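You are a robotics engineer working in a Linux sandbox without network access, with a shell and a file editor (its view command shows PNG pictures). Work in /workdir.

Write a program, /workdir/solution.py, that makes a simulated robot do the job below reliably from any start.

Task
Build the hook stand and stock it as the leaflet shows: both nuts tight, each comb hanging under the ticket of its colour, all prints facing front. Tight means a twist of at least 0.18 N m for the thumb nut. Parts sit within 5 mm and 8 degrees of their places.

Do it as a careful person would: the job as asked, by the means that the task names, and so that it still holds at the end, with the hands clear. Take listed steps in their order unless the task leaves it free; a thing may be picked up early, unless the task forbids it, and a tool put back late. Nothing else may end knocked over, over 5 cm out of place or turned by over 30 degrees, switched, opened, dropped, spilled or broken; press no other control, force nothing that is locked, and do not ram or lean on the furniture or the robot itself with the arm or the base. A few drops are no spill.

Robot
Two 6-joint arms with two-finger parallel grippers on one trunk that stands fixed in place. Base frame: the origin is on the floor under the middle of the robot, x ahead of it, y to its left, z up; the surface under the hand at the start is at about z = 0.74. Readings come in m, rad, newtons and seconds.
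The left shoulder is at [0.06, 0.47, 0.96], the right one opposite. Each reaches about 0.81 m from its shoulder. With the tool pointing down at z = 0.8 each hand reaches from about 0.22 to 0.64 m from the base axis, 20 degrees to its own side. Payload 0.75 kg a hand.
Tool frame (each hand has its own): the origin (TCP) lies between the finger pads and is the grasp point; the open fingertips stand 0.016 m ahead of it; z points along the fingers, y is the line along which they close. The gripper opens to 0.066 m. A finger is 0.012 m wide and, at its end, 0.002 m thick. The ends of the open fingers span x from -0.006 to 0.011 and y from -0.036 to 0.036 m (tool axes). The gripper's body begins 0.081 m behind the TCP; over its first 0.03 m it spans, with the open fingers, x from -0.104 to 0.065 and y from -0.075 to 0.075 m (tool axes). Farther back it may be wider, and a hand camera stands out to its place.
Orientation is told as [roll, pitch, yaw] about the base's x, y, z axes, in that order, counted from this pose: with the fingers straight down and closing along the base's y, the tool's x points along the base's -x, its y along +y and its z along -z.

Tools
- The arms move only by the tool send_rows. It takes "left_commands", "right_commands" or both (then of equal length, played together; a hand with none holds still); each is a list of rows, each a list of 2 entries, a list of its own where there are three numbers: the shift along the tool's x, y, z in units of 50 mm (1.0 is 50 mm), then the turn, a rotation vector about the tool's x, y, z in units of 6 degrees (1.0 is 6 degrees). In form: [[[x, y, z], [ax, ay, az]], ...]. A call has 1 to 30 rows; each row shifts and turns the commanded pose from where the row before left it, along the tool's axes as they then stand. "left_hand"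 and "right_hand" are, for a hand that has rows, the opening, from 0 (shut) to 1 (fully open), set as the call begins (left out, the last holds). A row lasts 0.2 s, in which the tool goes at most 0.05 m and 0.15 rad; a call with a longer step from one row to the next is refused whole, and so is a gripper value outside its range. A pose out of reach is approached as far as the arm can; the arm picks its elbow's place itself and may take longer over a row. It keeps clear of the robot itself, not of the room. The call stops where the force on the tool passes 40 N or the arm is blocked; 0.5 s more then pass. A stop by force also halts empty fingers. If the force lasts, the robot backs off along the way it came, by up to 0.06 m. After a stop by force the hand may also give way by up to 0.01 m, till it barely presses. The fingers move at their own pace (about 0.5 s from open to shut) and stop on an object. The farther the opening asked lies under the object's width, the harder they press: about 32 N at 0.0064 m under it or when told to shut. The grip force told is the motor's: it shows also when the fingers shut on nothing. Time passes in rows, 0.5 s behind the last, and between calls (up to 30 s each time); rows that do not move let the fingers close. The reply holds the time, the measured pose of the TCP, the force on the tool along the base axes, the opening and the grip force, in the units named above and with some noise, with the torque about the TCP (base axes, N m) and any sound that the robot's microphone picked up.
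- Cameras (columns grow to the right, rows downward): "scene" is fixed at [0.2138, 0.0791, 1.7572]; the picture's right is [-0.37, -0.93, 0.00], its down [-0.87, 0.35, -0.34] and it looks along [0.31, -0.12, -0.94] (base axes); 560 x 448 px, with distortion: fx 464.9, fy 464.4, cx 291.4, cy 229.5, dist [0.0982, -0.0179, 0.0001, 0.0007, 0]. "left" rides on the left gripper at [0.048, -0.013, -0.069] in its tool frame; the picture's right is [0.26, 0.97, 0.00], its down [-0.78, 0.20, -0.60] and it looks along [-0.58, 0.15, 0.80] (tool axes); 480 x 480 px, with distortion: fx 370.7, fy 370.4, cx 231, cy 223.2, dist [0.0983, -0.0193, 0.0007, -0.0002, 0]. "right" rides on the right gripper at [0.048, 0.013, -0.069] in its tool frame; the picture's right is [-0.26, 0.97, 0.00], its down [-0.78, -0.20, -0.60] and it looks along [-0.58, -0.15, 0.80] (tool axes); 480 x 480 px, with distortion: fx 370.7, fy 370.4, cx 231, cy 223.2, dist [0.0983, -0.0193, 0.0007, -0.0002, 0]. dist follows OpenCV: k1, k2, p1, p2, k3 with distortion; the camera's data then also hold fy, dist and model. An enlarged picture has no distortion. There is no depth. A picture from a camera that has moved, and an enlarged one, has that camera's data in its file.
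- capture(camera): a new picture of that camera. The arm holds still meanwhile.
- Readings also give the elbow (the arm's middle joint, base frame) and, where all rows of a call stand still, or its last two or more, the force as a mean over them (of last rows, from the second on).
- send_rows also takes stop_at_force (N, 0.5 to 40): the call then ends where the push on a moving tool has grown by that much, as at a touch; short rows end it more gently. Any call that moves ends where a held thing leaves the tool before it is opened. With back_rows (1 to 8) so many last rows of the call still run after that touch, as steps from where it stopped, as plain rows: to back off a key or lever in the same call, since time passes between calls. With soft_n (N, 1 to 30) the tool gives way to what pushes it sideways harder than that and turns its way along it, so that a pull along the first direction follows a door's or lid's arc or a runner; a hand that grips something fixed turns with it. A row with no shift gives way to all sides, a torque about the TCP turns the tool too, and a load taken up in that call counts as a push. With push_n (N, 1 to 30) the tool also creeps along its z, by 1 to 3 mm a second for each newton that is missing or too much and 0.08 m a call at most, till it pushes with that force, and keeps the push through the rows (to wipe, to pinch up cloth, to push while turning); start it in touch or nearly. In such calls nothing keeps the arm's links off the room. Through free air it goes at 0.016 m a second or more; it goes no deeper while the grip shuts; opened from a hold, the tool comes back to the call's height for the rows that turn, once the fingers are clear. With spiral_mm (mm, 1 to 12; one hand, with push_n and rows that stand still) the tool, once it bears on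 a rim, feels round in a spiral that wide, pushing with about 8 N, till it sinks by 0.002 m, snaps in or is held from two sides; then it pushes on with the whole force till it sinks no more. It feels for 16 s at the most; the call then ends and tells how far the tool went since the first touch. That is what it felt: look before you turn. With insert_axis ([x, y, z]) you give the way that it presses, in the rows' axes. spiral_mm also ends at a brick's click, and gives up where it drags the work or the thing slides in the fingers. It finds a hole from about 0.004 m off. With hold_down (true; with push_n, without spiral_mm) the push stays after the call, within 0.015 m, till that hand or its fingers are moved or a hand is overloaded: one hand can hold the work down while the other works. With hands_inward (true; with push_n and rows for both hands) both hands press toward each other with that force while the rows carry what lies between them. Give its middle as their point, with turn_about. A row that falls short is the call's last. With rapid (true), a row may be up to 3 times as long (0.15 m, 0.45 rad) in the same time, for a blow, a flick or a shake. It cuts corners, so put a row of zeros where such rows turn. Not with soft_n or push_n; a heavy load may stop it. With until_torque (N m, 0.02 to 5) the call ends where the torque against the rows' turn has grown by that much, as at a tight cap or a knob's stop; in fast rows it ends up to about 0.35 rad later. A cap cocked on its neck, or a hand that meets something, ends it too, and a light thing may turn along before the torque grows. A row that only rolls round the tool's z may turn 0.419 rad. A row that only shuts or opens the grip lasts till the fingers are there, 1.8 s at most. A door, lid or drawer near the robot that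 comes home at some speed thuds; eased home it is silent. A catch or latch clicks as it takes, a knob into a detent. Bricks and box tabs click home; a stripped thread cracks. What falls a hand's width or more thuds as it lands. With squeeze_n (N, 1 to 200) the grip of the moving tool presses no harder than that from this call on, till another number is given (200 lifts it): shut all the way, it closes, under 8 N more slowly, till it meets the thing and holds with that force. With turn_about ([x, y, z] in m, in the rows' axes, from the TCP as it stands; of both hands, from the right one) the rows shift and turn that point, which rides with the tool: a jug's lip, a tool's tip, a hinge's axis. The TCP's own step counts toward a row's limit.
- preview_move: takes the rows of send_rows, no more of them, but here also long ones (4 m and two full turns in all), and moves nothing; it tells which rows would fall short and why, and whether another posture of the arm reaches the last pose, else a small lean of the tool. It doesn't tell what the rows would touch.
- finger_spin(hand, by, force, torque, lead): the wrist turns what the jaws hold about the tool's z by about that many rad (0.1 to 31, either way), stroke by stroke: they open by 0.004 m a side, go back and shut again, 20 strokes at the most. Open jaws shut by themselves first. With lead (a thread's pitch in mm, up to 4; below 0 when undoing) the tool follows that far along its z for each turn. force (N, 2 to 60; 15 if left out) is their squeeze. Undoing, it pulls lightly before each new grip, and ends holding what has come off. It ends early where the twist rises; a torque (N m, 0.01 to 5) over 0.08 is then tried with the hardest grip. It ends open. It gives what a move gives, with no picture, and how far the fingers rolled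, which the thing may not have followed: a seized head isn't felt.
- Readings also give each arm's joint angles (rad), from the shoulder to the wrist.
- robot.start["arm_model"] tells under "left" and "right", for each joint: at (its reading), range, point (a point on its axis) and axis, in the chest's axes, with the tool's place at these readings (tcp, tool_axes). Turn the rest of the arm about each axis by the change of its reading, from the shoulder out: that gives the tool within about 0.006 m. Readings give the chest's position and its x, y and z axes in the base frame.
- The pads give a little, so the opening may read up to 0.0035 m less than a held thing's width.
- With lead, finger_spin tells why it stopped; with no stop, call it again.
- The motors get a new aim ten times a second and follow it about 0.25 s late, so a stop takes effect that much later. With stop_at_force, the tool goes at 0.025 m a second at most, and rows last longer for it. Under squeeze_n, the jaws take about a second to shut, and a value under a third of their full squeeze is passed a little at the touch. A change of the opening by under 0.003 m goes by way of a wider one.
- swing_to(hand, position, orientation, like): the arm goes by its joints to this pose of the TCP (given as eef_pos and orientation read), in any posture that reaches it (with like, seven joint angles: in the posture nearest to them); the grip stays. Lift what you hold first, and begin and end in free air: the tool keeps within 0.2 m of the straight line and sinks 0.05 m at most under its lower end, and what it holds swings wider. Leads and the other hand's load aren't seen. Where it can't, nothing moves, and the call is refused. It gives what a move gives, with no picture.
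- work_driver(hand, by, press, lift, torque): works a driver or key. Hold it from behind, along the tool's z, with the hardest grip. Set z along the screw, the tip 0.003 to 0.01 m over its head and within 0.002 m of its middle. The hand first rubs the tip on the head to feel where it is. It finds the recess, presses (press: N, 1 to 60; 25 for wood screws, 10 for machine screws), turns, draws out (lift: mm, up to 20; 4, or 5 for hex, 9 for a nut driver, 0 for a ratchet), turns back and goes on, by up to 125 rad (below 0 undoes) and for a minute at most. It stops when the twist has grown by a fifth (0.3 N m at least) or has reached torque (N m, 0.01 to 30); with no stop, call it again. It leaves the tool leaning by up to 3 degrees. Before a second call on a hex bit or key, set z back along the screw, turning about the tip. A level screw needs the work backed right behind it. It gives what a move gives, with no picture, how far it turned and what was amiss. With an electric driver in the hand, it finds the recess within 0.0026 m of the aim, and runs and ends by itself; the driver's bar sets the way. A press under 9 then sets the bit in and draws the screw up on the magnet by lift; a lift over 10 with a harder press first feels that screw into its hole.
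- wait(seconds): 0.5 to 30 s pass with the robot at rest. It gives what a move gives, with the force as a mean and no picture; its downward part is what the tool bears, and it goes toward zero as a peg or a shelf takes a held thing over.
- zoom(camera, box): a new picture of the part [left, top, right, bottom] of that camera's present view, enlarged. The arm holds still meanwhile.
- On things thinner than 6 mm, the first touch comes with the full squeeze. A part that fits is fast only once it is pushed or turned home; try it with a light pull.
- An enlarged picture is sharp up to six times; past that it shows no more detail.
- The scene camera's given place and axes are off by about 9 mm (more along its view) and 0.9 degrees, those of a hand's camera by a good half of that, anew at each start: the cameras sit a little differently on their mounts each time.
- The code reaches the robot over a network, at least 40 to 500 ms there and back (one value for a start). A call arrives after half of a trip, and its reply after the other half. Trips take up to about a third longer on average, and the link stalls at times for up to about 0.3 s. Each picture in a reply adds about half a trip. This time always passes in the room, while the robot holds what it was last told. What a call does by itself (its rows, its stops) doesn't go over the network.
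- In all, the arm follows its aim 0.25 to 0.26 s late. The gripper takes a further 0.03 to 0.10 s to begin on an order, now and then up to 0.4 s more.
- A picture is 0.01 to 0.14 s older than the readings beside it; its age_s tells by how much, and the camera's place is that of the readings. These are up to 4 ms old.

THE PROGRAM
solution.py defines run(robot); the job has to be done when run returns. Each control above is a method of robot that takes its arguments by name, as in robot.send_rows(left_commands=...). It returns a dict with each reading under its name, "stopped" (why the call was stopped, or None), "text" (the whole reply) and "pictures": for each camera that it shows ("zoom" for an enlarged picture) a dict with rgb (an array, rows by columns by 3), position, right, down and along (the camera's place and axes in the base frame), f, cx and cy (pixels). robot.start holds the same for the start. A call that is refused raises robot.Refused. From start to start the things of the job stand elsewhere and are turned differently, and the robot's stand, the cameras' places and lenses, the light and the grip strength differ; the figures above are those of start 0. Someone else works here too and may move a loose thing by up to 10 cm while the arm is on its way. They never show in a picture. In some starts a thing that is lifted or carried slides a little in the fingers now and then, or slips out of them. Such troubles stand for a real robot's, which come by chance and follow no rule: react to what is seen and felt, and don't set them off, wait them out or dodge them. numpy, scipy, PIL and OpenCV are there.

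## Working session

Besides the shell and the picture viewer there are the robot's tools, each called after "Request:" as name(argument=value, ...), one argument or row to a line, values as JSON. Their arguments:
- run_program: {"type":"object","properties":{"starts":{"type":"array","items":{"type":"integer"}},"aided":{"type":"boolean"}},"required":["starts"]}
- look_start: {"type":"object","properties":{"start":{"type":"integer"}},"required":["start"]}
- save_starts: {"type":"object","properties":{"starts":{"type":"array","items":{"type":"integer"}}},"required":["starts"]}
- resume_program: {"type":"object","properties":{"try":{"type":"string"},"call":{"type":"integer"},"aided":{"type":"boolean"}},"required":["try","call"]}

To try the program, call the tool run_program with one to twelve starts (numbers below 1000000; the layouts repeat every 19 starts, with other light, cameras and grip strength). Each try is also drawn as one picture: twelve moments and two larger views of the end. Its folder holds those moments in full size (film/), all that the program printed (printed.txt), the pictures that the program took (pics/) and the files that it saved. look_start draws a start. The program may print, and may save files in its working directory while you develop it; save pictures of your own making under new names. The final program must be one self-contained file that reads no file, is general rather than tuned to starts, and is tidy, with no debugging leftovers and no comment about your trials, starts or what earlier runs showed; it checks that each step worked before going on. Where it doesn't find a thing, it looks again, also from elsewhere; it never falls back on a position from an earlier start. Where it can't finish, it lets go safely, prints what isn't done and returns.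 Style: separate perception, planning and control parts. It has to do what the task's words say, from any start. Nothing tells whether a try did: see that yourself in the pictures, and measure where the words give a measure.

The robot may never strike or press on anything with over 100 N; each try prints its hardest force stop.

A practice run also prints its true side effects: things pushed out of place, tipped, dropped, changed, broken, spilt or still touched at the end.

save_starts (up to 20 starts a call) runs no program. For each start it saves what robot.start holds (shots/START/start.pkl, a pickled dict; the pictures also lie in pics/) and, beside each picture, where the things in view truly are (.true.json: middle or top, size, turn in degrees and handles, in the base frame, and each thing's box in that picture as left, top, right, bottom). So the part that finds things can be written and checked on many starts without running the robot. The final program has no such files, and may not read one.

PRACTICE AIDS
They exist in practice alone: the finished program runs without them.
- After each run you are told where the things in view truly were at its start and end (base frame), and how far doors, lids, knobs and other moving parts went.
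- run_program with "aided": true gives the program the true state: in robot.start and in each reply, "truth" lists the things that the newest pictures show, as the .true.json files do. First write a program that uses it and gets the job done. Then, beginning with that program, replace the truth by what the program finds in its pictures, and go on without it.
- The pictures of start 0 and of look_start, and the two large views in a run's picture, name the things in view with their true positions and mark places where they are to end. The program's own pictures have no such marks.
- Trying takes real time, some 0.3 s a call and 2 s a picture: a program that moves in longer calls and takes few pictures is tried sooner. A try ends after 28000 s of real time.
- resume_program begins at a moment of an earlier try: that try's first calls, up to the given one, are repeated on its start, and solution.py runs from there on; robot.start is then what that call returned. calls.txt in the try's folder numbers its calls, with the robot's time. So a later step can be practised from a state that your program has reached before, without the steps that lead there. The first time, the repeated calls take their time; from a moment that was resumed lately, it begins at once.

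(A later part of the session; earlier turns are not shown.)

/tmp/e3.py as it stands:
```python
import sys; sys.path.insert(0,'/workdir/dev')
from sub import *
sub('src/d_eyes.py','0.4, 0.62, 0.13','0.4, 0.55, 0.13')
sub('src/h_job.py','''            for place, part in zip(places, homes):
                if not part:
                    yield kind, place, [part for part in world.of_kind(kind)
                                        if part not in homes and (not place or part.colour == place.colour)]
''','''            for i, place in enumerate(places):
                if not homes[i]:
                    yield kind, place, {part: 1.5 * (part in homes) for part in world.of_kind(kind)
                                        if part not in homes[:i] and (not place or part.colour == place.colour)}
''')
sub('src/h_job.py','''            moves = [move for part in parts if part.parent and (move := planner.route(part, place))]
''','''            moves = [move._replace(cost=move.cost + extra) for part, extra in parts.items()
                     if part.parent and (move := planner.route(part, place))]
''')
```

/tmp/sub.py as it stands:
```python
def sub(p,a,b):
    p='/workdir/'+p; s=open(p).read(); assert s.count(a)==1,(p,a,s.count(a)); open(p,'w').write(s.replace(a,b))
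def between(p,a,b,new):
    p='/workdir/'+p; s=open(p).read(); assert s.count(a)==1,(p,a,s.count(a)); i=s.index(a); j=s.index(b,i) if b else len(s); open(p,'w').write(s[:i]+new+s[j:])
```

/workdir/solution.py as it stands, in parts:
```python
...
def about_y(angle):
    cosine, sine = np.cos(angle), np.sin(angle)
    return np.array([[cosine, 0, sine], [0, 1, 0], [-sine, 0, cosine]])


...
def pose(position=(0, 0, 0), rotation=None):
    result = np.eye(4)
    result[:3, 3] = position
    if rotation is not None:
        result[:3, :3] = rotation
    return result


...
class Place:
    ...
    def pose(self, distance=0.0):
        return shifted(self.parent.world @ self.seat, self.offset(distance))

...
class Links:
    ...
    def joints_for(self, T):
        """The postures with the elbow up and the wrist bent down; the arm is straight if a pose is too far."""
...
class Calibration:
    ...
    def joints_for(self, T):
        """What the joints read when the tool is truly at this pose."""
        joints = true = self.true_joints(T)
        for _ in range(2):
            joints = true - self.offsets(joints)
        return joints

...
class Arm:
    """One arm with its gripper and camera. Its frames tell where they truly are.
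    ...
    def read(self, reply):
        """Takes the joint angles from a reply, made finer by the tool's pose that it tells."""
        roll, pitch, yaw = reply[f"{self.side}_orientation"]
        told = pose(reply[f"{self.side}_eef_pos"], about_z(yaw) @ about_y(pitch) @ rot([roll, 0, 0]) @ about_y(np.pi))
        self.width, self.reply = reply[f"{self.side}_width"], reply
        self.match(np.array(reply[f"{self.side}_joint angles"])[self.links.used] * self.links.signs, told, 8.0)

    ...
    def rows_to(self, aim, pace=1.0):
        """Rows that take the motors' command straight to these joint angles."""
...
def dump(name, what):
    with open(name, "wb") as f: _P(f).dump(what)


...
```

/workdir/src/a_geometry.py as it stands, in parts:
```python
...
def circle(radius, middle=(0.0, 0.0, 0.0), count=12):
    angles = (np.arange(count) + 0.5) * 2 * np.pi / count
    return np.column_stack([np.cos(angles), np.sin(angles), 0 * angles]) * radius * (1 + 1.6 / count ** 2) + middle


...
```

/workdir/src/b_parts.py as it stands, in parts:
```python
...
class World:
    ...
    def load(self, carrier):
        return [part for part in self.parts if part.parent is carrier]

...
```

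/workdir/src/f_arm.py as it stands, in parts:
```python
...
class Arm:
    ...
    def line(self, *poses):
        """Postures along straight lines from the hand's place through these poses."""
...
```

```bash
cd /workdir; cat src/d_eyes.py
```

```text
# ======================================================================================
# Perception: keeping the world up to date with the robot's cameras
# ======================================================================================

class Eyes:
    """Takes pictures and measures from them where the kit, its parts and the hands are."""
    SEEN, SURE, CERTAIN, FIELD = 0.4, 0.55, 0.7, 0.13

    def __init__(self, robot, world, arms):
        self.robot, self.world, self.arms = robot, world, arms
        pictures = robot.start["pictures"]
        self.scene_camera = Frame("scene camera", camera_pose(pictures["scene"]))
        self.lenses = {arm: View(pictures[arm.side], arm.camera) for arm in arms}
        self.lenses[None] = View(pictures["scene"], self.scene_camera)

    def scenery(self):
        return self.world.things() + [frame for arm in self.arms for frame in arm.body]

    def take(self, arm, reply):
        picture = next(iter(reply["pictures"].values()))
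        if arm:
            arm.read_picture(picture)
        return View(picture, self.lenses[arm].camera)

    def capture(self, arm=None):
        """A whole picture of a hand's camera, or of the scene camera."""
        return self.take(arm, self.robot.capture(camera=arm.side if arm else "scene"))

    def box(self, arm, point, field):
        """The part of a camera's picture that shows a field of this width round a point."""
        lens = self.lenses[arm]
        depth = max(apply(inv(lens.camera.world), point)[2], 0.02)
        half = np.clip(field / depth * lens.focal[0] / lens.size[1], 1 / 6, 1) * lens.size / 2
        middle = np.clip(lens.project(point), half, lens.size - half)
        return np.concatenate([middle - half, middle + half])

    def zooms(self, arm, points, field):
        """Enlarged pictures that together show those of the points which the camera can see."""
        views = []
        for point in points:
            if self.lenses[arm].shows(point) and not any(view.shows(point, 60) for view in views):
                box = np.round(self.box(arm, point, field)).astype(int).tolist()
                views.append(self.take(arm, self.robot.zoom(camera=arm.side if arm else "scene", box=box)))
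        return views

    def foreseen(self, arm, points):
        """Views, without pictures, like those that enlarging these points would give."""
        lens, views = self.lenses[arm], []
        for point in points:
            if lens.shows(point) and not any(view.shows(point, 60) for view in views):
                box, view = self.box(arm, point, self.FIELD), copy.copy(lens)
                times = lens.size[0] / (box[2] - box[0])
                view.focal, view.centre = lens.focal * times, (lens.centre - box[:2]) * times
                view.field = lens.flats(box.reshape(2, 2))
                views.append(view)
        return views

    def doubt_of(self, part, scale=1.0):
        """How far a part may be from where it was last known: in the fingers, in a place, or lying loose."""
        spin = np.array([0, 0, 15 * (part.kind == "nut")])
        if part.place is None:
            turn = spin + (1.2, 2.0 * scale, 1.2)
            return doubt(np.multiply((1.5, 0.5, 1.5), scale), turn, inv(part.local) @ pose(PINCH))
        if part.place.depth:
            sway = np.array([0.8, 0.8, 0]) * (part.kind == "bar")
            return doubt((sway + 0.7) * scale, spin + 1.5 * scale, pose(part.tips.mean(0)))
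        level = inv(part.world) @ pose(apply(part.world, part.shape.balance))
        shift = 2.5 * scale
        turn = spin[2] or shift * MM / part.shape.radius / DEG
        if tilt_of(part.world) < 3 * DEG:
            return doubt((shift, shift, 0.2), (0.1, 0.1, turn), level)
        return doubt((shift, shift, 2.5), (5, 5, 1.5 * turn), level)

    def measure(self, views, focus=(), scale=1.0):
        """Fits the hands that took these views and the parts in focus to all that stands firm."""
        world = self.world
        arms = [arm for arm in self.arms if any(view.camera is arm.camera for view in views)]
        firm = [part for part in world.known() if part.place and (part.place.depth or part is world.base)]
        firm = [part for part in firm if any(Fit.in_sight(view, part) for view in views)]
        loose = [part for part in focus if part not in firm or scale > 1]
        free = {part: self.doubt_of(part, 0.4 if part is world.base else 1.0) for part in firm}
        free.update({arm.hand: arm.calibration.uncertainty(arm.joints) for arm in arms})
        free.update({part: self.doubt_of(part, scale) for part in loose})
        if not free:
            raise Trouble("nothing known is in sight")
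        order = [world.base] * (world.base in firm and world.base not in loose) + [arm.hand for arm in arms]
        order += [part for part in focus[::-1] if part in free and part not in order]
        before = {frame: frame.local for frame in free}
        fit = fit_in_turn(views, world.mats + list(dict.fromkeys(firm + loose)), self.scenery(), free, order)
        fit.seen = {part: fit.support(part) for part in {*focus, *firm}}
        for arm in arms:
            self.learn(arm, fit, [view for view in views if view.camera is arm.camera])
        for part in fit.seen:
            if not (part in focus or part is world.base) or not self.convinces(part, fit.seen[part]):
                part.local = before[part]
            world.settle(part)
        return fit

    def convinces(self, part, support):
        """A part that is felt between the fingers need not be seen as well as others."""
        return support >= (self.SEEN if part.place else 0.25)

    def learn(self, arm, fit, views):
        support = max(fit.support(view=view) for view in views)
        if support > 0.3:
            sure = fit.spread(arm.hand, self.world.table, np.zeros(3)) < Calibration.NOISE * 1.5
            arm.calibration.learn(arm.joints, arm.hand.world, support > 0.45 and sure.all())
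        arm.place_frames()

    def sight(self, views, part, others=()):
        """Measures a part, more widely if it does not quite fit where it should be; tells whether it was seen."""
        start = part.local
        support = self.measure(views, [part, *others]).seen[part]
        if support < self.SURE:
            near, part.local = part.local, start
            wide = self.measure(views, [part], 3.5).seen[part]
            if wide < support + 0.06:
                part.local = near
            else:
                support = wide
        return self.convinces(part, support)

    def calibrate(self, arm, looks):
        """Finds the camera's place on the hand from the open fingers, then the arm's errors from each look."""
        views = [view for view, _ in looks]
        fit = Fit(views, arm.fingers, arm.fingers, {arm.camera: doubt(3.3, 0.4)}).solve()
        now, supports = arm.joints, []
        for view, arm.joints in looks:
            arm.place_frames()
            supports.append(self.measure([view]).support(view=view))
        arm.joints = now
        arm.place_frames()
        return fit.support() > 0.3 and np.median(supports) > 0.45

    def find_kit(self):
        """Finds the two grey mats on the wooden table, and sets the scene camera right by them."""
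        view, world, cell = self.capture(), self.world, 5 * MM
        ground = np.stack(np.meshgrid(np.arange(0, 1.1, cell), np.arange(-0.9, 0.9, cell), TABLE_HEIGHT), -1)[:, :, 0]
        colours = view.sample(view.project(ground))
        warmth = tones(colours).imag + 0.35 * np.log(colours.mean(-1) + 12)
        around = np.stack(np.meshgrid(np.arange(-0.17, 0.27, cell), np.arange(-0.5, 0.5, cell)), -1)
        best = []
        for yaw in range(-12, 13, 3):
            x, y = np.moveaxis(around @ about_z(yaw * DEG)[:2, :2] / MM, -1, 0)
            outside = np.min([np.max([MAT_X[0] - x, x - MAT_X[1], low - y, y - high], 0) for low, high in MATS_Y], 0)
            pattern = (outside > 0) * (outside < 30) * 2.0 - (outside <= 0)
            scores = cv2.matchTemplate(np.float32(warmth), np.float32(pattern), cv2.TM_CCOEFF)
            _, score, _, (column, row) = cv2.minMaxLoc(scores)
            best.append((score, pose(ground[row, column] - [*around[0, 0], 0], about_z(yaw * DEG))))
        world.table.local = max(best, key=lambda entry: entry[0])[1]
        for kind in KINDS:
            for part, place in zip(world.of_kind(kind), world.holders(kind)):
                world.put(part, place)
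        subjects = world.things()[1:]
        free = {world.table: doubt((8, 8, 0.01), (0.01, 0.01, 1.5)), self.scene_camera: doubt((6, 6, 9), 0.7)}
        if Fit([view], subjects, self.scenery(), free).solve().support() < self.SEEN:
            raise Trouble("the kit's mats were not found")
        views = self.overview()
        Fit(views, subjects, self.scenery(), {self.scene_camera: doubt(4, 0.3)}).solve()
        return views

    def overview(self):
        """Enlarged pictures of the whole work place."""
        spots = apply(self.world.table.world, np.array([(40, 330, 20), (40, -10, 0), (30, -340, 20)]) * MM)
        return [view for spot in spots for view in self.zooms(None, [spot], 0.52)]

    def colour_shares(self, views, part, colours):
        """For each colour, how many pixels of the part's place show it, and how many pixels that place has."""
        pixels = []
        for view in views:
            rows, columns = np.nonzero(cv2.erode(silhouette(view, [(part.shape, part.world)]), np.ones((3, 3))))
            spots = np.column_stack([columns, rows])[::1 + len(rows) // 300]
            if len(spots):
                (own, paint), (scene, _) = (Caster(view.camera.world, things).cast(view.flats(spots))
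                                            for things in ([part], self.scenery()))
                spots = spots[(own < 8) & (own < scene + MM) & (likeness(paint, part.shape.colour) > 0)]
                pixels.append(view.image[spots[:, 1], spots[:, 0]] * colour_gain(view, self.scenery()))
        pixels = np.vstack([np.zeros((0, 3)), *pixels])
        return np.array([(likeness(pixels, colour) > 0).sum() for colour in colours]), len(pixels)

    def check_holders(self, views):
        """Sorts out which colour stands in which holder, and which holders are empty."""
        world = self.world
        for kind in ("comb", "ticket"):
            parts = world.of_kind(kind)
            places = [part.place for part in parts]
            counts = [self.colour_shares(views, part, COLOURS.values()) for part in parts]
            shares = np.array([count / (total + 10) for count, total in counts])
            order = max(itertools.permutations(range(len(parts))), key=lambda row: shares[row, range(len(row))].sum())
            for part, index in zip(parts, order):
                world.put(part, places[index])
        for part in world.known():
            if self.absent(views, part):
                world.lose(part)

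    def absent(self, views, part):
        """Whether these views should show a part at its place and do not."""
        fit = Fit(views, [part], self.scenery(), {part: self.doubt_of(part)}).solve()
        absent = fit.count() > 10 and fit.support() < self.SEEN
        if absent or part.place.depth:
            fit.restore(fit.priors)
        return absent

    def search(self, views, part):
        """Looks for a part wherever it may sit or lie in these views; tells how well the best find fits them."""
        world, found = self.world, [(0.0, None, None)]
        world.lose(part)
        maps = [self.evidence(view, part) for view in views]

        def candidates():
            yield [place.rest or place for place in world.vacancies(part.kind)]
            for lies in [part.lies[:1]] if part is world.base else [part.lies[:1], part.lies[1:]]:
                yield [world.spot(T) for view, evidence in zip(views, maps)
                       for T in sightings(view, evidence, part.shape, lies, world.ground)]

        for places in candidates():
            for place in places:
                world.put(part, place)
                if all((earlier.misfit(part) > np.array([5 * MM, 9 * DEG])).any() for _, earlier, _ in found[1:]):
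                    found.append((self.likelihood(views, part), place, part.world))
            world.lose(part)
            if part.kind != "hook" and max(entry[0] for entry in found) > self.CERTAIN:
                break
        score, place, T = max(found, key=lambda entry: entry[0])
        if score:
            world.put(part, place if place.depth else world.spot(T), T)
        return score

    def likelihood(self, views, part):
        """Fits a part to the views near its place; tells from 0 to 1 how well its edges and its colour show there."""
        fit = Fit(views, [part], self.scenery(), {part: self.doubt_of(part, 2.0)}).solve()
        if fit.support() < self.SEEN:
            return 0.0
        (count,), total = self.colour_shares(views, part, [part.shape.colour])
        return fit.support() * min(1, fit.count() / 30) * min(1, 0.5 + count / total) if count > 0.2 * total else 0.0

    def locate(self, views, part):
        """Searches these views of the scene camera; for a small part, enlargements of what could be that part."""
        if part.shape.radius < 0.1:
            self.world.lose(part)
            found = [[view.on_level(blob, TABLE_HEIGHT + 10 * MM)
                      for blob in blobs(view, self.evidence(view, part), part.shape)] for view in views]
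            spots = [spot for group in itertools.zip_longest(*found) for spot in group if spot is not None]
            views = self.zooms(None, spots[:5], max(3.5 * part.shape.radius, self.FIELD))
        return self.search(views, part)

    def evidence(self, view, part):
        """Where the picture has the part's colour on the table without a known thing to account for it."""
        world = self.world
        evidence = likeness(view.image * colour_gain(view, self.scenery()), part.shape.colour)
        known = [thing for thing in self.scenery() if thing is not world.table and thing not in world.mats]
        alike = [thing for thing in known if likeness(thing.shape.colour, part.shape.colour) > 0]
        hidden = silhouette(view, [(thing.shape, thing.world) for thing in known]) > 0
        evidence[hidden] = np.maximum(evidence[hidden], -0.15)
        evidence[cv2.dilate(silhouette(view, [(thing.shape, thing.world) for thing in alike]), np.ones((5, 5))) > 0] = -0.3
        pixels = np.stack(np.meshgrid(*map(np.arange, view.size)), -1)
        x, y, _ = np.moveaxis(apply(inv(world.table.world), view.on_level(pixels, TABLE_HEIGHT + 10 * MM)) / MM, -1, 0)
        evidence[(x < TABLE_FRONT - 10) | (x > 265) | (y < TABLE_END - 5) | (y > 530)] = -0.3
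        return np.float32(evidence)
```

```bash
cd /workdir; sed -n 250,276p src/e_plan.py; cat exp/e3.py | head -50; cat dev/ctx.sh; ls runs | tail -12
```

```text
            return self.detour(part, source, spots, stand.targets(part.kind)[further_left], obstacles, later)
        spots.sort(key=lambda spot: min([choice[0] for choice in self.choices(part, source, spot)], default=np.inf))
        trips = [(there.cost + again.cost, there) for spot in spots[:40]
                 if (there := self.move(part, source, spot, obstacles))
                 and (again := self.move(part, there.place, there.place, later))]
        return min(trips, key=lambda trip: trip[0], default=(0, None))[1]

    def clearing(self, way):
        """The next move that puts a loose part out of the base's way, if any; the long bar has first choice of a spot."""
        world = self.world
        swept, stand = Blocks([(world.base.shape, T, 10) for T in way]), world.finished(way[-1])
        loose = [part for part in world.known() if part is not world.base and not part.place.depth]
        bars, small = ([part for part in loose if (part.kind == "bar") == long] for long in (True, False))

        def in_the_way(part):
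            return any(Blocks.of([part]).clearance(zone, MM) <= 0 for zone in self.reserved)

        self.reserved = [swept]
        foreseen = [self.stow(bar, stand, True, small) or self.stow(bar, stand, False, small)
                    for bar in filter(in_the_way, bars)]
        kept, stuck = [Blocks([(move.part.shape, move.place.pose(), 20)]) for move in foreseen if move], []
        for onward, part in itertools.product((True, False), small + bars):
            self.reserved = [swept] + kept * (part in small)
            if in_the_way(part):
                if move := self.stow(part, stand, onward):
                    return move
                stuck.append(part)
def run(robot):
    log=[]
    L=Arm(robot,'left',log); R=Arm(robot,'right',log)
    R.go([0.22,-0.44,1.05],deg(0,0,0))
    for w in (1,0.6,0.3,0.1,0):
        L.go([0.42,0.25,1.0],deg(0,0,0),grip=w,still=4); L.pic()
    L.pic(box=[150,50,310,210])
    def scene(a):
        pc=robot.start['pictures']['scene']; p,Rm=a.meas(); v=p-0.09*Rm[:,2]-pc['position']
        u=pc['cx']+pc['f']*(v@pc['right'])/(v@pc['along']); w=pc['cy']+pc['f']*(v@pc['down'])/(v@pc['along'])
        a.pic('scene',[int(u-110),int(w-88),int(u+110),int(w+88)])
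    Rh=deg(0,-90,0); Rh=rv([0,0,np.radians(-50)])@Rh
    for k,g in ((0,1),(90,1),(180,1),(180,0),(90,0)):
        L.go([0.45,0.0,1.05],Rh@rv([0,0,np.radians(k)]),grip=g,still=4); scene(L); print(L.r['text'][:200])
    pickle.dump(log,open('log.pkl','wb'))
#!/bin/bash
# ctx.sh RUN FROM TO  (call numbers)
awk -v a=$2 -v b=$3 '{n=substr($1,2)+0; if (n>=a && n<=b) print}' /workdir/runs/$1/log.txt | sed -E 's/ [0-9]+s [0-9]+r\]/]/; s/  +/ /g; s/\[ /[/g; s/ \]/]/g' | grep -v "CHECKPOINT\| path \| route " | cut -c1-${4:-200}
030_start24
030_start26
030_start27
030_start29
030_start31
030_start37
031_start20
031_start24
031_start26
031_start27
031_start29
031_start31
```

```bash
cd /workdir; cat > exp/fr1.py <<'EOF'


def run(robot):
    import pickle, time
    arms = [Arm(robot, s) for s in ("left", "right")]
    log = []
    def note(tag, r):
        for a in arms: a.read(r)
        log.append((tag, r["time_s"], [a.command.copy() for a in arms], [a.joints.copy() for a in arms], [r[a.side + "_ft_force"] + r[a.side + "_wrist_torque"] for a in arms], [r[a.side + "_joint angles"] for a in arms]))
    def go(tag, aims, pace=0.5, still=0):
        rows = [a.rows_to(j, pace) for a, j in zip(arms, aims)]
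        n = max(map(len, rows)) + still
        rows = [r + [Arm.STILL] * (n - len(r)) for r in rows]
        for k in range(0, n, 30):
            r = robot.send_rows(left_commands=rows[0][k:k + 30], right_commands=rows[1][k:k + 30])
        note(tag, r)
    rng = np.random.default_rng(1)
    for p in ((0.42, 0.25, 1.0), (0.30, 0.30, 0.98)):
        Ts = [pose((p[0], a.sign * p[1], p[2]), about_y(np.pi)) for a in arms]
        go("go", [a.links.joints_for(T) for a, T in zip(arms, Ts)], 1.0, 1)
        note("wait", robot.wait(seconds=3))
        for sign, n, size in ((1, 12, 0.005), (-1, 18, 0.005), (1, 10, 0.012)):
            for k in range(n):
                go("ramp", [a.command + sign * size for a in arms])
                if k % 6 == 5: note("wait", robot.wait(seconds=2))
        for k in range(25):
            go("rand", [a.command + rng.normal(size=6) * 0.015 for a in arms])
            if k % 6 == 5: note("wait", robot.wait(seconds=2))
    pickle.dump(log, open("fr.pkl", "wb"))
EOF
cat src/*.py exp/fr1.py > solution.py
```

```text
(no output)
```

Request:
run_program(
  starts=[0,20,26,27,31,24,29,16],
  aided=true,
)

```text
start 0: the program ran to its end; ended at 192 s after 154 calls; force stops 0; side effects: none; picture: runs/032_start0/film.png
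truly, at the start (base frame, m): hook stand base middle [0.577, -0.004, 0.762], turned -97.0 degrees; upright middle [0.655, 0.245, 0.829], turned -90.0 degrees; upright middle [0.655, 0.305, 0.829], turned -90.0 degrees; dotted back panel middle [0.52, 0.38, 0.812], turned 0.0 degrees; hook bar middle [0.438, -0.027, 0.751], turned -88.0 degrees; display hook middle [0.434, -0.233, 0.779], turned -90.0 degrees; green comb middle [0.647, -0.335, 0.801], turned -90.0 degrees; green ticket middle [0.465, 0.24, 0.766], turned -90.0 degrees; display hook middle [0.434, -0.285, 0.779], turned -90.0 degrees; pink comb middle [0.567, -0.255, 0.801], turned -90.0 degrees; pink ticket middle [0.545, 0.24, 0.766], turned -90.0 degrees; display hook middle [0.434, -0.337, 0.779], turned -90.0 degrees; orange comb middle [0.647, -0.255, 0.801], turned -90.0 degrees; orange ticket middle [0.465, 0.31, 0.766], turned -90.0 degrees; display hook middle [0.434, -0.389, 0.779], turned -90.0 degrees; purple comb middle [0.567, -0.335, 0.801], turned -90.0 degrees
truly, at the end (base frame, m): hook stand base middle [0.577, -0.004, 0.762], turned -97.0 degrees; upright middle [0.655, 0.245, 0.829], turned -90.0 degrees; upright middle [0.655, 0.305, 0.829], turned -90.0 degrees; dotted back panel middle [0.52, 0.38, 0.812], turned 0.0 degrees; hook bar middle [0.438, -0.027, 0.751], turned -88.0 degrees; display hook middle [0.434, -0.233, 0.779], turned -90.0 degrees; green comb middle [0.647, -0.335, 0.801], turned -90.0 degrees; green ticket middle [0.465, 0.24, 0.766], turned -90.0 degrees; display hook middle [0.434, -0.285, 0.779], turned -90.0 degrees; pink comb middle [0.567, -0.255, 0.801], turned -90.0 degrees; pink ticket middle [0.545, 0.24, 0.766], turned -90.0 degrees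; display hook middle [0.434, -0.337, 0.779], turned -90.0 degrees; orange comb middle [0.647, -0.255, 0.801], turned -90.0 degrees; orange ticket middle [0.465, 0.31, 0.766], turned -90.0 degrees; display hook middle [0.434, -0.389, 0.779], turned -90.0 degrees; purple comb middle [0.567, -0.335, 0.801], turned -90.0 degrees

start 20: the program ran to its end; ended at 174 s after 154 calls; force stops 0; side effects: none; picture: runs/032_start20/film.png
truly, at the start (base frame, m): hook stand base middle [0.464, -0.115, 0.762], turned -89.0 degrees; upright middle [0.555, 0.145, 0.829], turned -90.0 degrees; upright middle [0.555, 0.205, 0.829], turned -90.0 degrees; dotted back panel middle [0.42, 0.28, 0.812], turned 0.0 degrees; hook bar middle [0.358, -0.092, 0.751], turned 92.0 degrees; display hook middle [0.334, -0.333, 0.779], turned -90.0 degrees; green comb middle [0.547, -0.435, 0.801], turned -90.0 degrees; green ticket middle [0.365, 0.14, 0.766], turned -90.0 degrees; display hook middle [0.334, -0.385, 0.779], turned -90.0 degrees; pink comb middle [0.467, -0.355, 0.801], turned -90.0 degrees; pink ticket middle [0.445, 0.14, 0.766], turned -90.0 degrees; display hook middle [0.334, -0.437, 0.779], turned -90.0 degrees; orange comb middle [0.547, -0.355, 0.801], turned -90.0 degrees; orange ticket middle [0.365, 0.21, 0.766], turned -90.0 degrees; display hook middle [0.334, -0.489, 0.779], turned -90.0 degrees; purple comb middle [0.467, -0.435, 0.801], turned -90.0 degrees
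truly, at the end (base frame, m): hook stand base middle [0.464, -0.115, 0.762], turned -89.0 degrees; upright middle [0.555, 0.145, 0.829], turned -90.0 degrees; upright middle [0.555, 0.205, 0.829], turned -90.0 degrees; dotted back panel middle [0.42, 0.28, 0.812], turned 0.0 degrees; hook bar middle [0.358, -0.092, 0.751], turned 92.0 degrees; display hook middle [0.334, -0.333, 0.779], turned -90.0 degrees; green comb middle [0.547, -0.435, 0.801], turned -90.0 degrees; green ticket middle [0.365, 0.14, 0.766], turned -90.0 degrees; display hook middle [0.334, -0.385, 0.779], turned -90.0 degrees; pink comb middle [0.467, -0.355, 0.801], turned -90.0 degrees; pink ticket middle [0.445, 0.14, 0.766], turned -90.0 degrees; display hook middle [0.334, -0.437, 0.779], turned -90.0 degrees; orange comb middle [0.547, -0.355, 0.801], turned -90.0 degrees; orange ticket middle [0.365, 0.21, 0.766], turned -90.0 degrees; display hook middle [0.334, -0.489, 0.779], turned -90.0 degrees; purple comb middle [0.467, -0.435, 0.801], turned -90.0 degrees

start 26: the program ran to its end; ended at 187 s after 154 calls; force stops 0; side effects: none; picture: runs/032_start26/film.png
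truly, at the start (base frame, m): hook stand base middle [0.562, 0.025, 0.762], turned 93.0 degrees; upright middle [0.605, 0.245, 0.829], turned -90.0 degrees; upright middle [0.605, 0.305, 0.829], turned -90.0 degrees; dotted back panel middle [0.47, 0.38, 0.812], turned 0.0 degrees; hook bar middle [0.453, -0.015, 0.751], turned -91.0 degrees; display hook middle [0.384, -0.233, 0.779], turned -90.0 degrees; green comb middle [0.597, -0.335, 0.801], turned -90.0 degrees; green ticket middle [0.415, 0.24, 0.766], turned -90.0 degrees; display hook middle [0.384, -0.285, 0.779], turned -90.0 degrees; pink comb middle [0.517, -0.255, 0.801], turned -90.0 degrees; pink ticket middle [0.495, 0.24, 0.766], turned -90.0 degrees; display hook middle [0.384, -0.337, 0.779], turned -90.0 degrees; orange comb middle [0.597, -0.255, 0.801], turned -90.0 degrees; orange ticket middle [0.415, 0.31, 0.766], turned -90.0 degrees; display hook middle [0.384, -0.389, 0.779], turned -90.0 degrees; purple comb middle [0.517, -0.335, 0.801], turned -90.0 degrees
truly, at the end (base frame, m): hook stand base middle [0.562, 0.025, 0.762], turned 93.0 degrees; upright middle [0.605, 0.245, 0.829], turned -90.0 degrees; upright middle [0.605, 0.305, 0.829], turned -90.0 degrees; dotted back panel middle [0.47, 0.38, 0.812], turned 0.0 degrees; hook bar middle [0.453, -0.015, 0.751], turned -91.0 degrees; display hook middle [0.384, -0.233, 0.779], turned -90.0 degrees; green comb middle [0.597, -0.335, 0.801], turned -90.0 degrees; green ticket middle [0.415, 0.24, 0.766], turned -90.0 degrees; display hook middle [0.384, -0.285, 0.779], turned -90.0 degrees; pink comb middle [0.517, -0.255, 0.801], turned -90.0 degrees; pink ticket middle [0.495, 0.24, 0.766], turned -90.0 degrees; display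 hook middle [0.384, -0.337, 0.779], turned -90.0 degrees; orange comb middle [0.597, -0.255, 0.801], turned -90.0 degrees; orange ticket middle [0.415, 0.31, 0.766], turned -90.0 degrees; display hook middle [0.384, -0.389, 0.779], turned -90.0 degrees; purple comb middle [0.517, -0.335, 0.801], turned -90.0 degrees

start 27: the program ran to its end; ended at 179 s after 154 calls; force stops 0; side effects: none; picture: runs/032_start27/film.png
truly, at the start (base frame, m): hook stand base middle [0.543, 0.086, 0.762], turned -89.0 degrees; upright middle [0.605, 0.345, 0.829], turned -90.0 degrees; upright middle [0.605, 0.405, 0.829], turned -90.0 degrees; dotted back panel middle [0.47, 0.48, 0.812], turned 0.0 degrees; hook bar middle [0.396, 0.1, 0.751], turned -91.0 degrees; display hook middle [0.384, -0.133, 0.779], turned -90.0 degrees; green comb middle [0.597, -0.235, 0.801], turned -90.0 degrees; green ticket middle [0.415, 0.34, 0.766], turned -90.0 degrees; display hook middle [0.384, -0.185, 0.779], turned -90.0 degrees; pink comb middle [0.517, -0.155, 0.801], turned -90.0 degrees; pink ticket middle [0.495, 0.34, 0.766], turned -90.0 degrees; display hook middle [0.384, -0.237, 0.779], turned -90.0 degrees; orange comb middle [0.597, -0.155, 0.801], turned -90.0 degrees; orange ticket middle [0.415, 0.41, 0.766], turned -90.0 degrees; display hook middle [0.384, -0.289, 0.779], turned -90.0 degrees; purple comb middle [0.517, -0.235, 0.801], turned -90.0 degrees
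truly, at the end (base frame, m): hook stand base middle [0.543, 0.086, 0.762], turned -89.0 degrees; upright middle [0.605, 0.345, 0.829], turned -90.0 degrees; upright middle [0.605, 0.405, 0.829], turned -90.0 degrees; dotted back panel middle [0.47, 0.48, 0.812], turned 0.0 degrees; hook bar middle [0.396, 0.1, 0.751], turned -91.0 degrees; display hook middle [0.384, -0.133, 0.779], turned -90.0 degrees; green comb middle [0.597, -0.235, 0.801], turned -90.0 degrees; green ticket middle [0.415, 0.34, 0.766], turned -90.0 degrees; display hook middle [0.384, -0.185, 0.779], turned -90.0 degrees; pink comb middle [0.517, -0.155, 0.801], turned -90.0 degrees; pink ticket middle [0.495, 0.34, 0.766], turned -90.0 degrees; display hook middle [0.384, -0.237, 0.779], turned -90.0 degrees; orange comb middle [0.597, -0.155, 0.801], turned -90.0 degrees; orange ticket middle [0.415, 0.41, 0.766], turned -90.0 degrees; display hook middle [0.384, -0.289, 0.779], turned -90.0 degrees; purple comb middle [0.517, -0.235, 0.801], turned -90.0 degrees

start 31: the program ran to its end; ended at 179 s after 154 calls; force stops 0; side effects: none; picture: runs/032_start31/film.png
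truly, at the start (base frame, m): hook stand base middle [0.62, 0.049, 0.762], turned -91.0 degrees; upright middle [0.655, 0.295, 0.829], turned -90.0 degrees; upright middle [0.655, 0.355, 0.829], turned -90.0 degrees; dotted back panel middle [0.52, 0.43, 0.812], turned 0.0 degrees; hook bar middle [0.453, 0.045, 0.751], turned -89.0 degrees; display hook middle [0.434, -0.183, 0.779], turned -90.0 degrees; green comb middle [0.647, -0.285, 0.801], turned -90.0 degrees; green ticket middle [0.465, 0.29, 0.766], turned -90.0 degrees; display hook middle [0.434, -0.235, 0.779], turned -90.0 degrees; pink comb middle [0.567, -0.205, 0.801], turned -90.0 degrees; pink ticket middle [0.545, 0.29, 0.766], turned -90.0 degrees; display hook middle [0.434, -0.287, 0.779], turned -90.0 degrees; orange comb middle [0.647, -0.205, 0.801], turned -90.0 degrees; orange ticket middle [0.465, 0.36, 0.766], turned -90.0 degrees; display hook middle [0.434, -0.339, 0.779], turned -90.0 degrees; purple comb middle [0.567, -0.285, 0.801], turned -90.0 degrees
truly, at the end (base frame, m): hook stand base middle [0.62, 0.049, 0.762], turned -91.0 degrees; upright middle [0.655, 0.295, 0.829], turned -90.0 degrees; upright middle [0.655, 0.355, 0.829], turned -90.0 degrees; dotted back panel middle [0.52, 0.43, 0.812], turned 0.0 degrees; hook bar middle [0.453, 0.045, 0.751], turned -89.0 degrees; display hook middle [0.434, -0.183, 0.779], turned -90.0 degrees; green comb middle [0.647, -0.285, 0.801], turned -90.0 degrees; green ticket middle [0.465, 0.29, 0.766], turned -90.0 degrees; display hook middle [0.434, -0.235, 0.779], turned -90.0 degrees; pink comb middle [0.567, -0.205, 0.801], turned -90.0 degrees; pink ticket middle [0.545, 0.29, 0.766], turned -90.0 degrees; display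 hook middle [0.434, -0.287, 0.779], turned -90.0 degrees; orange comb middle [0.647, -0.205, 0.801], turned -90.0 degrees; display hook middle [0.434, -0.339, 0.779], turned -90.0 degrees; purple comb middle [0.567, -0.285, 0.801], turned -90.0 degrees; purple ticket middle [0.545, 0.36, 0.766], turned -90.0 degrees

start 24: the program ran to its end; ended at 183 s after 154 calls; force stops 0; side effects: none; picture: runs/032_start24/film.png
truly, at the start (base frame, m): hook stand base middle [0.507, -0.009, 0.762], turned -80.0 degrees; upright middle [0.605, 0.245, 0.829], turned -90.0 degrees; upright middle [0.605, 0.305, 0.829], turned -90.0 degrees; dotted back panel middle [0.47, 0.38, 0.812], turned 0.0 degrees; hook bar middle [0.292, -0.134, 0.751], turned -88.0 degrees; display hook middle [0.384, -0.233, 0.779], turned -90.0 degrees; green comb middle [0.597, -0.335, 0.801], turned -90.0 degrees; green ticket middle [0.415, 0.24, 0.766], turned -90.0 degrees; display hook middle [0.384, -0.285, 0.779], turned -90.0 degrees; pink comb middle [0.517, -0.255, 0.801], turned -90.0 degrees; pink ticket middle [0.495, 0.24, 0.766], turned -90.0 degrees; display hook middle [0.384, -0.337, 0.779], turned -90.0 degrees; orange comb middle [0.597, -0.255, 0.801], turned -90.0 degrees; orange ticket middle [0.415, 0.31, 0.766], turned -90.0 degrees; display hook middle [0.384, -0.389, 0.779], turned -90.0 degrees; purple comb middle [0.517, -0.335, 0.801], turned -90.0 degrees
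truly, at the end (base frame, m): hook stand base middle [0.507, -0.009, 0.762], turned -80.0 degrees; upright middle [0.605, 0.245, 0.829], turned -90.0 degrees; upright middle [0.605, 0.305, 0.829], turned -90.0 degrees; dotted back panel middle [0.47, 0.38, 0.812], turned 0.0 degrees; hook bar middle [0.292, -0.134, 0.751], turned -88.0 degrees; display hook middle [0.384, -0.233, 0.779], turned -90.0 degrees; green comb middle [0.597, -0.335, 0.801], turned -90.0 degrees; green ticket middle [0.415, 0.24, 0.766], turned -90.0 degrees; display hook middle [0.384, -0.285, 0.779], turned -90.0 degrees; pink comb middle [0.517, -0.255, 0.801], turned -90.0 degrees; pink ticket middle [0.495, 0.24, 0.766], turned -90.0 degrees; display hook middle [0.384, -0.337, 0.779], turned -90.0 degrees; orange comb middle [0.597, -0.255, 0.801], turned -90.0 degrees; orange ticket middle [0.415, 0.31, 0.766], turned -90.0 degrees; display hook middle [0.384, -0.389, 0.779], turned -90.0 degrees; purple comb middle [0.517, -0.335, 0.801], turned -90.0 degrees

start 29: the program ran to its end; ended at 175 s after 154 calls; force stops 0; side effects: none; picture: runs/032_start29/film.png
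truly, at the start (base frame, m): hook stand base middle [0.549, 0.093, 0.762], turned 86.0 degrees; upright middle [0.605, 0.345, 0.829], turned -90.0 degrees; upright middle [0.605, 0.405, 0.829], turned -90.0 degrees; dotted back panel middle [0.47, 0.48, 0.812], turned 0.0 degrees; hook bar middle [0.411, 0.098, 0.751], turned -100.0 degrees; display hook middle [0.384, -0.133, 0.779], turned -90.0 degrees; green comb middle [0.597, -0.235, 0.801], turned -90.0 degrees; green ticket middle [0.415, 0.34, 0.766], turned -90.0 degrees; display hook middle [0.384, -0.185, 0.779], turned -90.0 degrees; pink comb middle [0.517, -0.155, 0.801], turned -90.0 degrees; pink ticket middle [0.495, 0.34, 0.766], turned -90.0 degrees; display hook middle [0.384, -0.237, 0.779], turned -90.0 degrees; orange comb middle [0.597, -0.155, 0.801], turned -90.0 degrees; orange ticket middle [0.415, 0.41, 0.766], turned -90.0 degrees; display hook middle [0.384, -0.289, 0.779], turned -90.0 degrees; purple comb middle [0.517, -0.235, 0.801], turned -90.0 degrees
truly, at the end (base frame, m): hook stand base middle [0.549, 0.093, 0.762], turned 86.0 degrees; upright middle [0.605, 0.345, 0.829], turned -90.0 degrees; upright middle [0.605, 0.405, 0.829], turned -90.0 degrees; dotted back panel middle [0.47, 0.48, 0.812], turned 0.0 degrees; hook bar middle [0.411, 0.098, 0.751], turned -100.0 degrees; display hook middle [0.384, -0.133, 0.779], turned -90.0 degrees; green comb middle [0.597, -0.235, 0.801], turned -90.0 degrees; green ticket middle [0.415, 0.34, 0.766], turned -90.0 degrees; display hook middle [0.384, -0.185, 0.779], turned -90.0 degrees; pink comb middle [0.517, -0.155, 0.801], turned -90.0 degrees; pink ticket middle [0.495, 0.34, 0.766], turned -90.0 degrees; display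 hook middle [0.384, -0.237, 0.779], turned -90.0 degrees; orange comb middle [0.597, -0.155, 0.801], turned -90.0 degrees; orange ticket middle [0.415, 0.41, 0.766], turned -90.0 degrees; display hook middle [0.384, -0.289, 0.779], turned -90.0 degrees; purple comb middle [0.517, -0.235, 0.801], turned -90.0 degrees

start 16: the program ran to its end; ended at 228 s after 154 calls; force stops 0; side effects: none; picture: runs/032_start16/film.png
truly, at the start (base frame, m): hook stand base middle [0.591, -0.103, 0.762], turned -92.0 degrees; upright middle [0.605, 0.145, 0.829], turned -90.0 degrees; upright middle [0.605, 0.205, 0.829], turned -90.0 degrees; dotted back panel middle [0.47, 0.28, 0.812], turned 0.0 degrees; hook bar middle [0.425, -0.1, 0.751], turned -92.0 degrees; display hook middle [0.384, -0.333, 0.779], turned -90.0 degrees; green comb middle [0.597, -0.435, 0.801], turned -90.0 degrees; green ticket middle [0.415, 0.14, 0.766], turned -90.0 degrees; display hook middle [0.384, -0.385, 0.779], turned -90.0 degrees; pink comb middle [0.517, -0.355, 0.801], turned -90.0 degrees; pink ticket middle [0.495, 0.14, 0.766], turned -90.0 degrees; display hook middle [0.405, -0.442, 0.774], turned 77.0 degrees; orange comb middle [0.597, -0.355, 0.801], turned -90.0 degrees; orange ticket middle [0.415, 0.21, 0.766], turned -90.0 degrees; display hook middle [0.384, -0.489, 0.779], turned -90.0 degrees; purple comb middle [0.517, -0.435, 0.801], turned -90.0 degrees
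truly, at the end (base frame, m): hook stand base middle [0.591, -0.103, 0.762], turned -92.0 degrees; upright middle [0.605, 0.145, 0.829], turned -90.0 degrees; upright middle [0.605, 0.205, 0.829], turned -90.0 degrees; dotted back panel middle [0.47, 0.28, 0.812], turned 0.0 degrees; hook bar middle [0.425, -0.1, 0.751], turned -92.0 degrees; display hook middle [0.384, -0.333, 0.779], turned -90.0 degrees; green comb middle [0.597, -0.435, 0.801], turned -90.0 degrees; green ticket middle [0.415, 0.14, 0.766], turned -90.0 degrees; display hook middle [0.384, -0.385, 0.779], turned -90.0 degrees; pink comb middle [0.517, -0.355, 0.801], turned -90.0 degrees; pink ticket middle [0.495, 0.14, 0.766], turned -90.0 degrees; display hook middle [0.405, -0.442, 0.774], turned 77.0 degrees; orange comb middle [0.597, -0.355, 0.801], turned -90.0 degrees; orange ticket middle [0.415, 0.21, 0.766], turned -90.0 degrees; display hook middle [0.384, -0.489, 0.779], turned -90.0 degrees; purple comb middle [0.517, -0.435, 0.801], turned -90.0 degrees
```

```bash
cd /workdir; cat > dev/plot.py <<'EOF'
import numpy as np, cv2
COL=[(200,0,0),(0,130,0),(0,0,220),(0,150,200),(160,0,160),(90,90,90),(200,140,0),(0,0,0)]
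def panel(series,w=500,h=220,title='',ylim=None,marks=(),dots=False):
    im=np.full((h,w,3),255,np.uint8)
    ser=[(np.arange(len(s)),np.asarray(s)) if not isinstance(s,tuple) else s for s in series]
    lo,hi=ylim or (min(y.min() for x,y in ser),max(y.max() for x,y in ser)); x0,x1=min(x.min() for x,y in ser),max(x.max() for x,y in ser)
    f=lambda x,y:(int(30+(x-x0)/(x1-x0+1e-9)*(w-35)),int(h-8-(y-lo)/(hi-lo+1e-9)*(h-24)))
    st=10**np.floor(np.log10(hi-lo+1e-9)); st/= 1 if (hi-lo)/st>4 else 2
    for v in np.arange(np.ceil(lo/st)*st,hi,st):
        cv2.line(im,f(x0,v),f(x1,v),(225,225,225)); cv2.putText(im,f'{v:.3g}',(0,f(x0,v)[1]+3),0,0.33,(0,0,0))
    for m in marks: cv2.line(im,f(m,lo),f(m,hi),(210,230,230))
    for k,(x,y) in enumerate(ser):
        p=[f(a,b) for a,b in zip(x,y)]
        if not dots:
            for a,b in zip(p,p[1:]): cv2.line(im,a,b,COL[k%8],1,cv2.LINE_AA)
        for a in p: cv2.circle(im,a,1,COL[k%8],-1)
    cv2.putText(im,title,(40,12),0,0.42,(0,0,0)); return im
def save(rows,name='/workdir/pics/a.png'): cv2.imwrite(name,np.vstack([np.hstack(r) for r in rows]))
EOF
cat > dev/t_fr.py <<'EOF'
import pickle,sys; from plot import *
rows=[]
for j in range(6):
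    row=[]
    for s in sys.argv[1:]:
        log=pickle.load(open(f'/workdir/runs/032_start{s}/fr.pkl','rb'))[:77]
        c=np.array([l[2] for l in log]);q=np.array([l[3] for l in log])
        row.append(panel([(c-q)[:,0,j]*1e3,(c-q)[:,1,j]*1e3],480,170,f'start {s} joint {j} cmd-q',marks=[i for i,l in enumerate(log) if l[0]=='wait']))
    rows.append(row)
save(rows)
EOF
cd dev; rm -f ../pics/a.png; python3 t_fr.py 0 20 26
```

```text
(no output)
```

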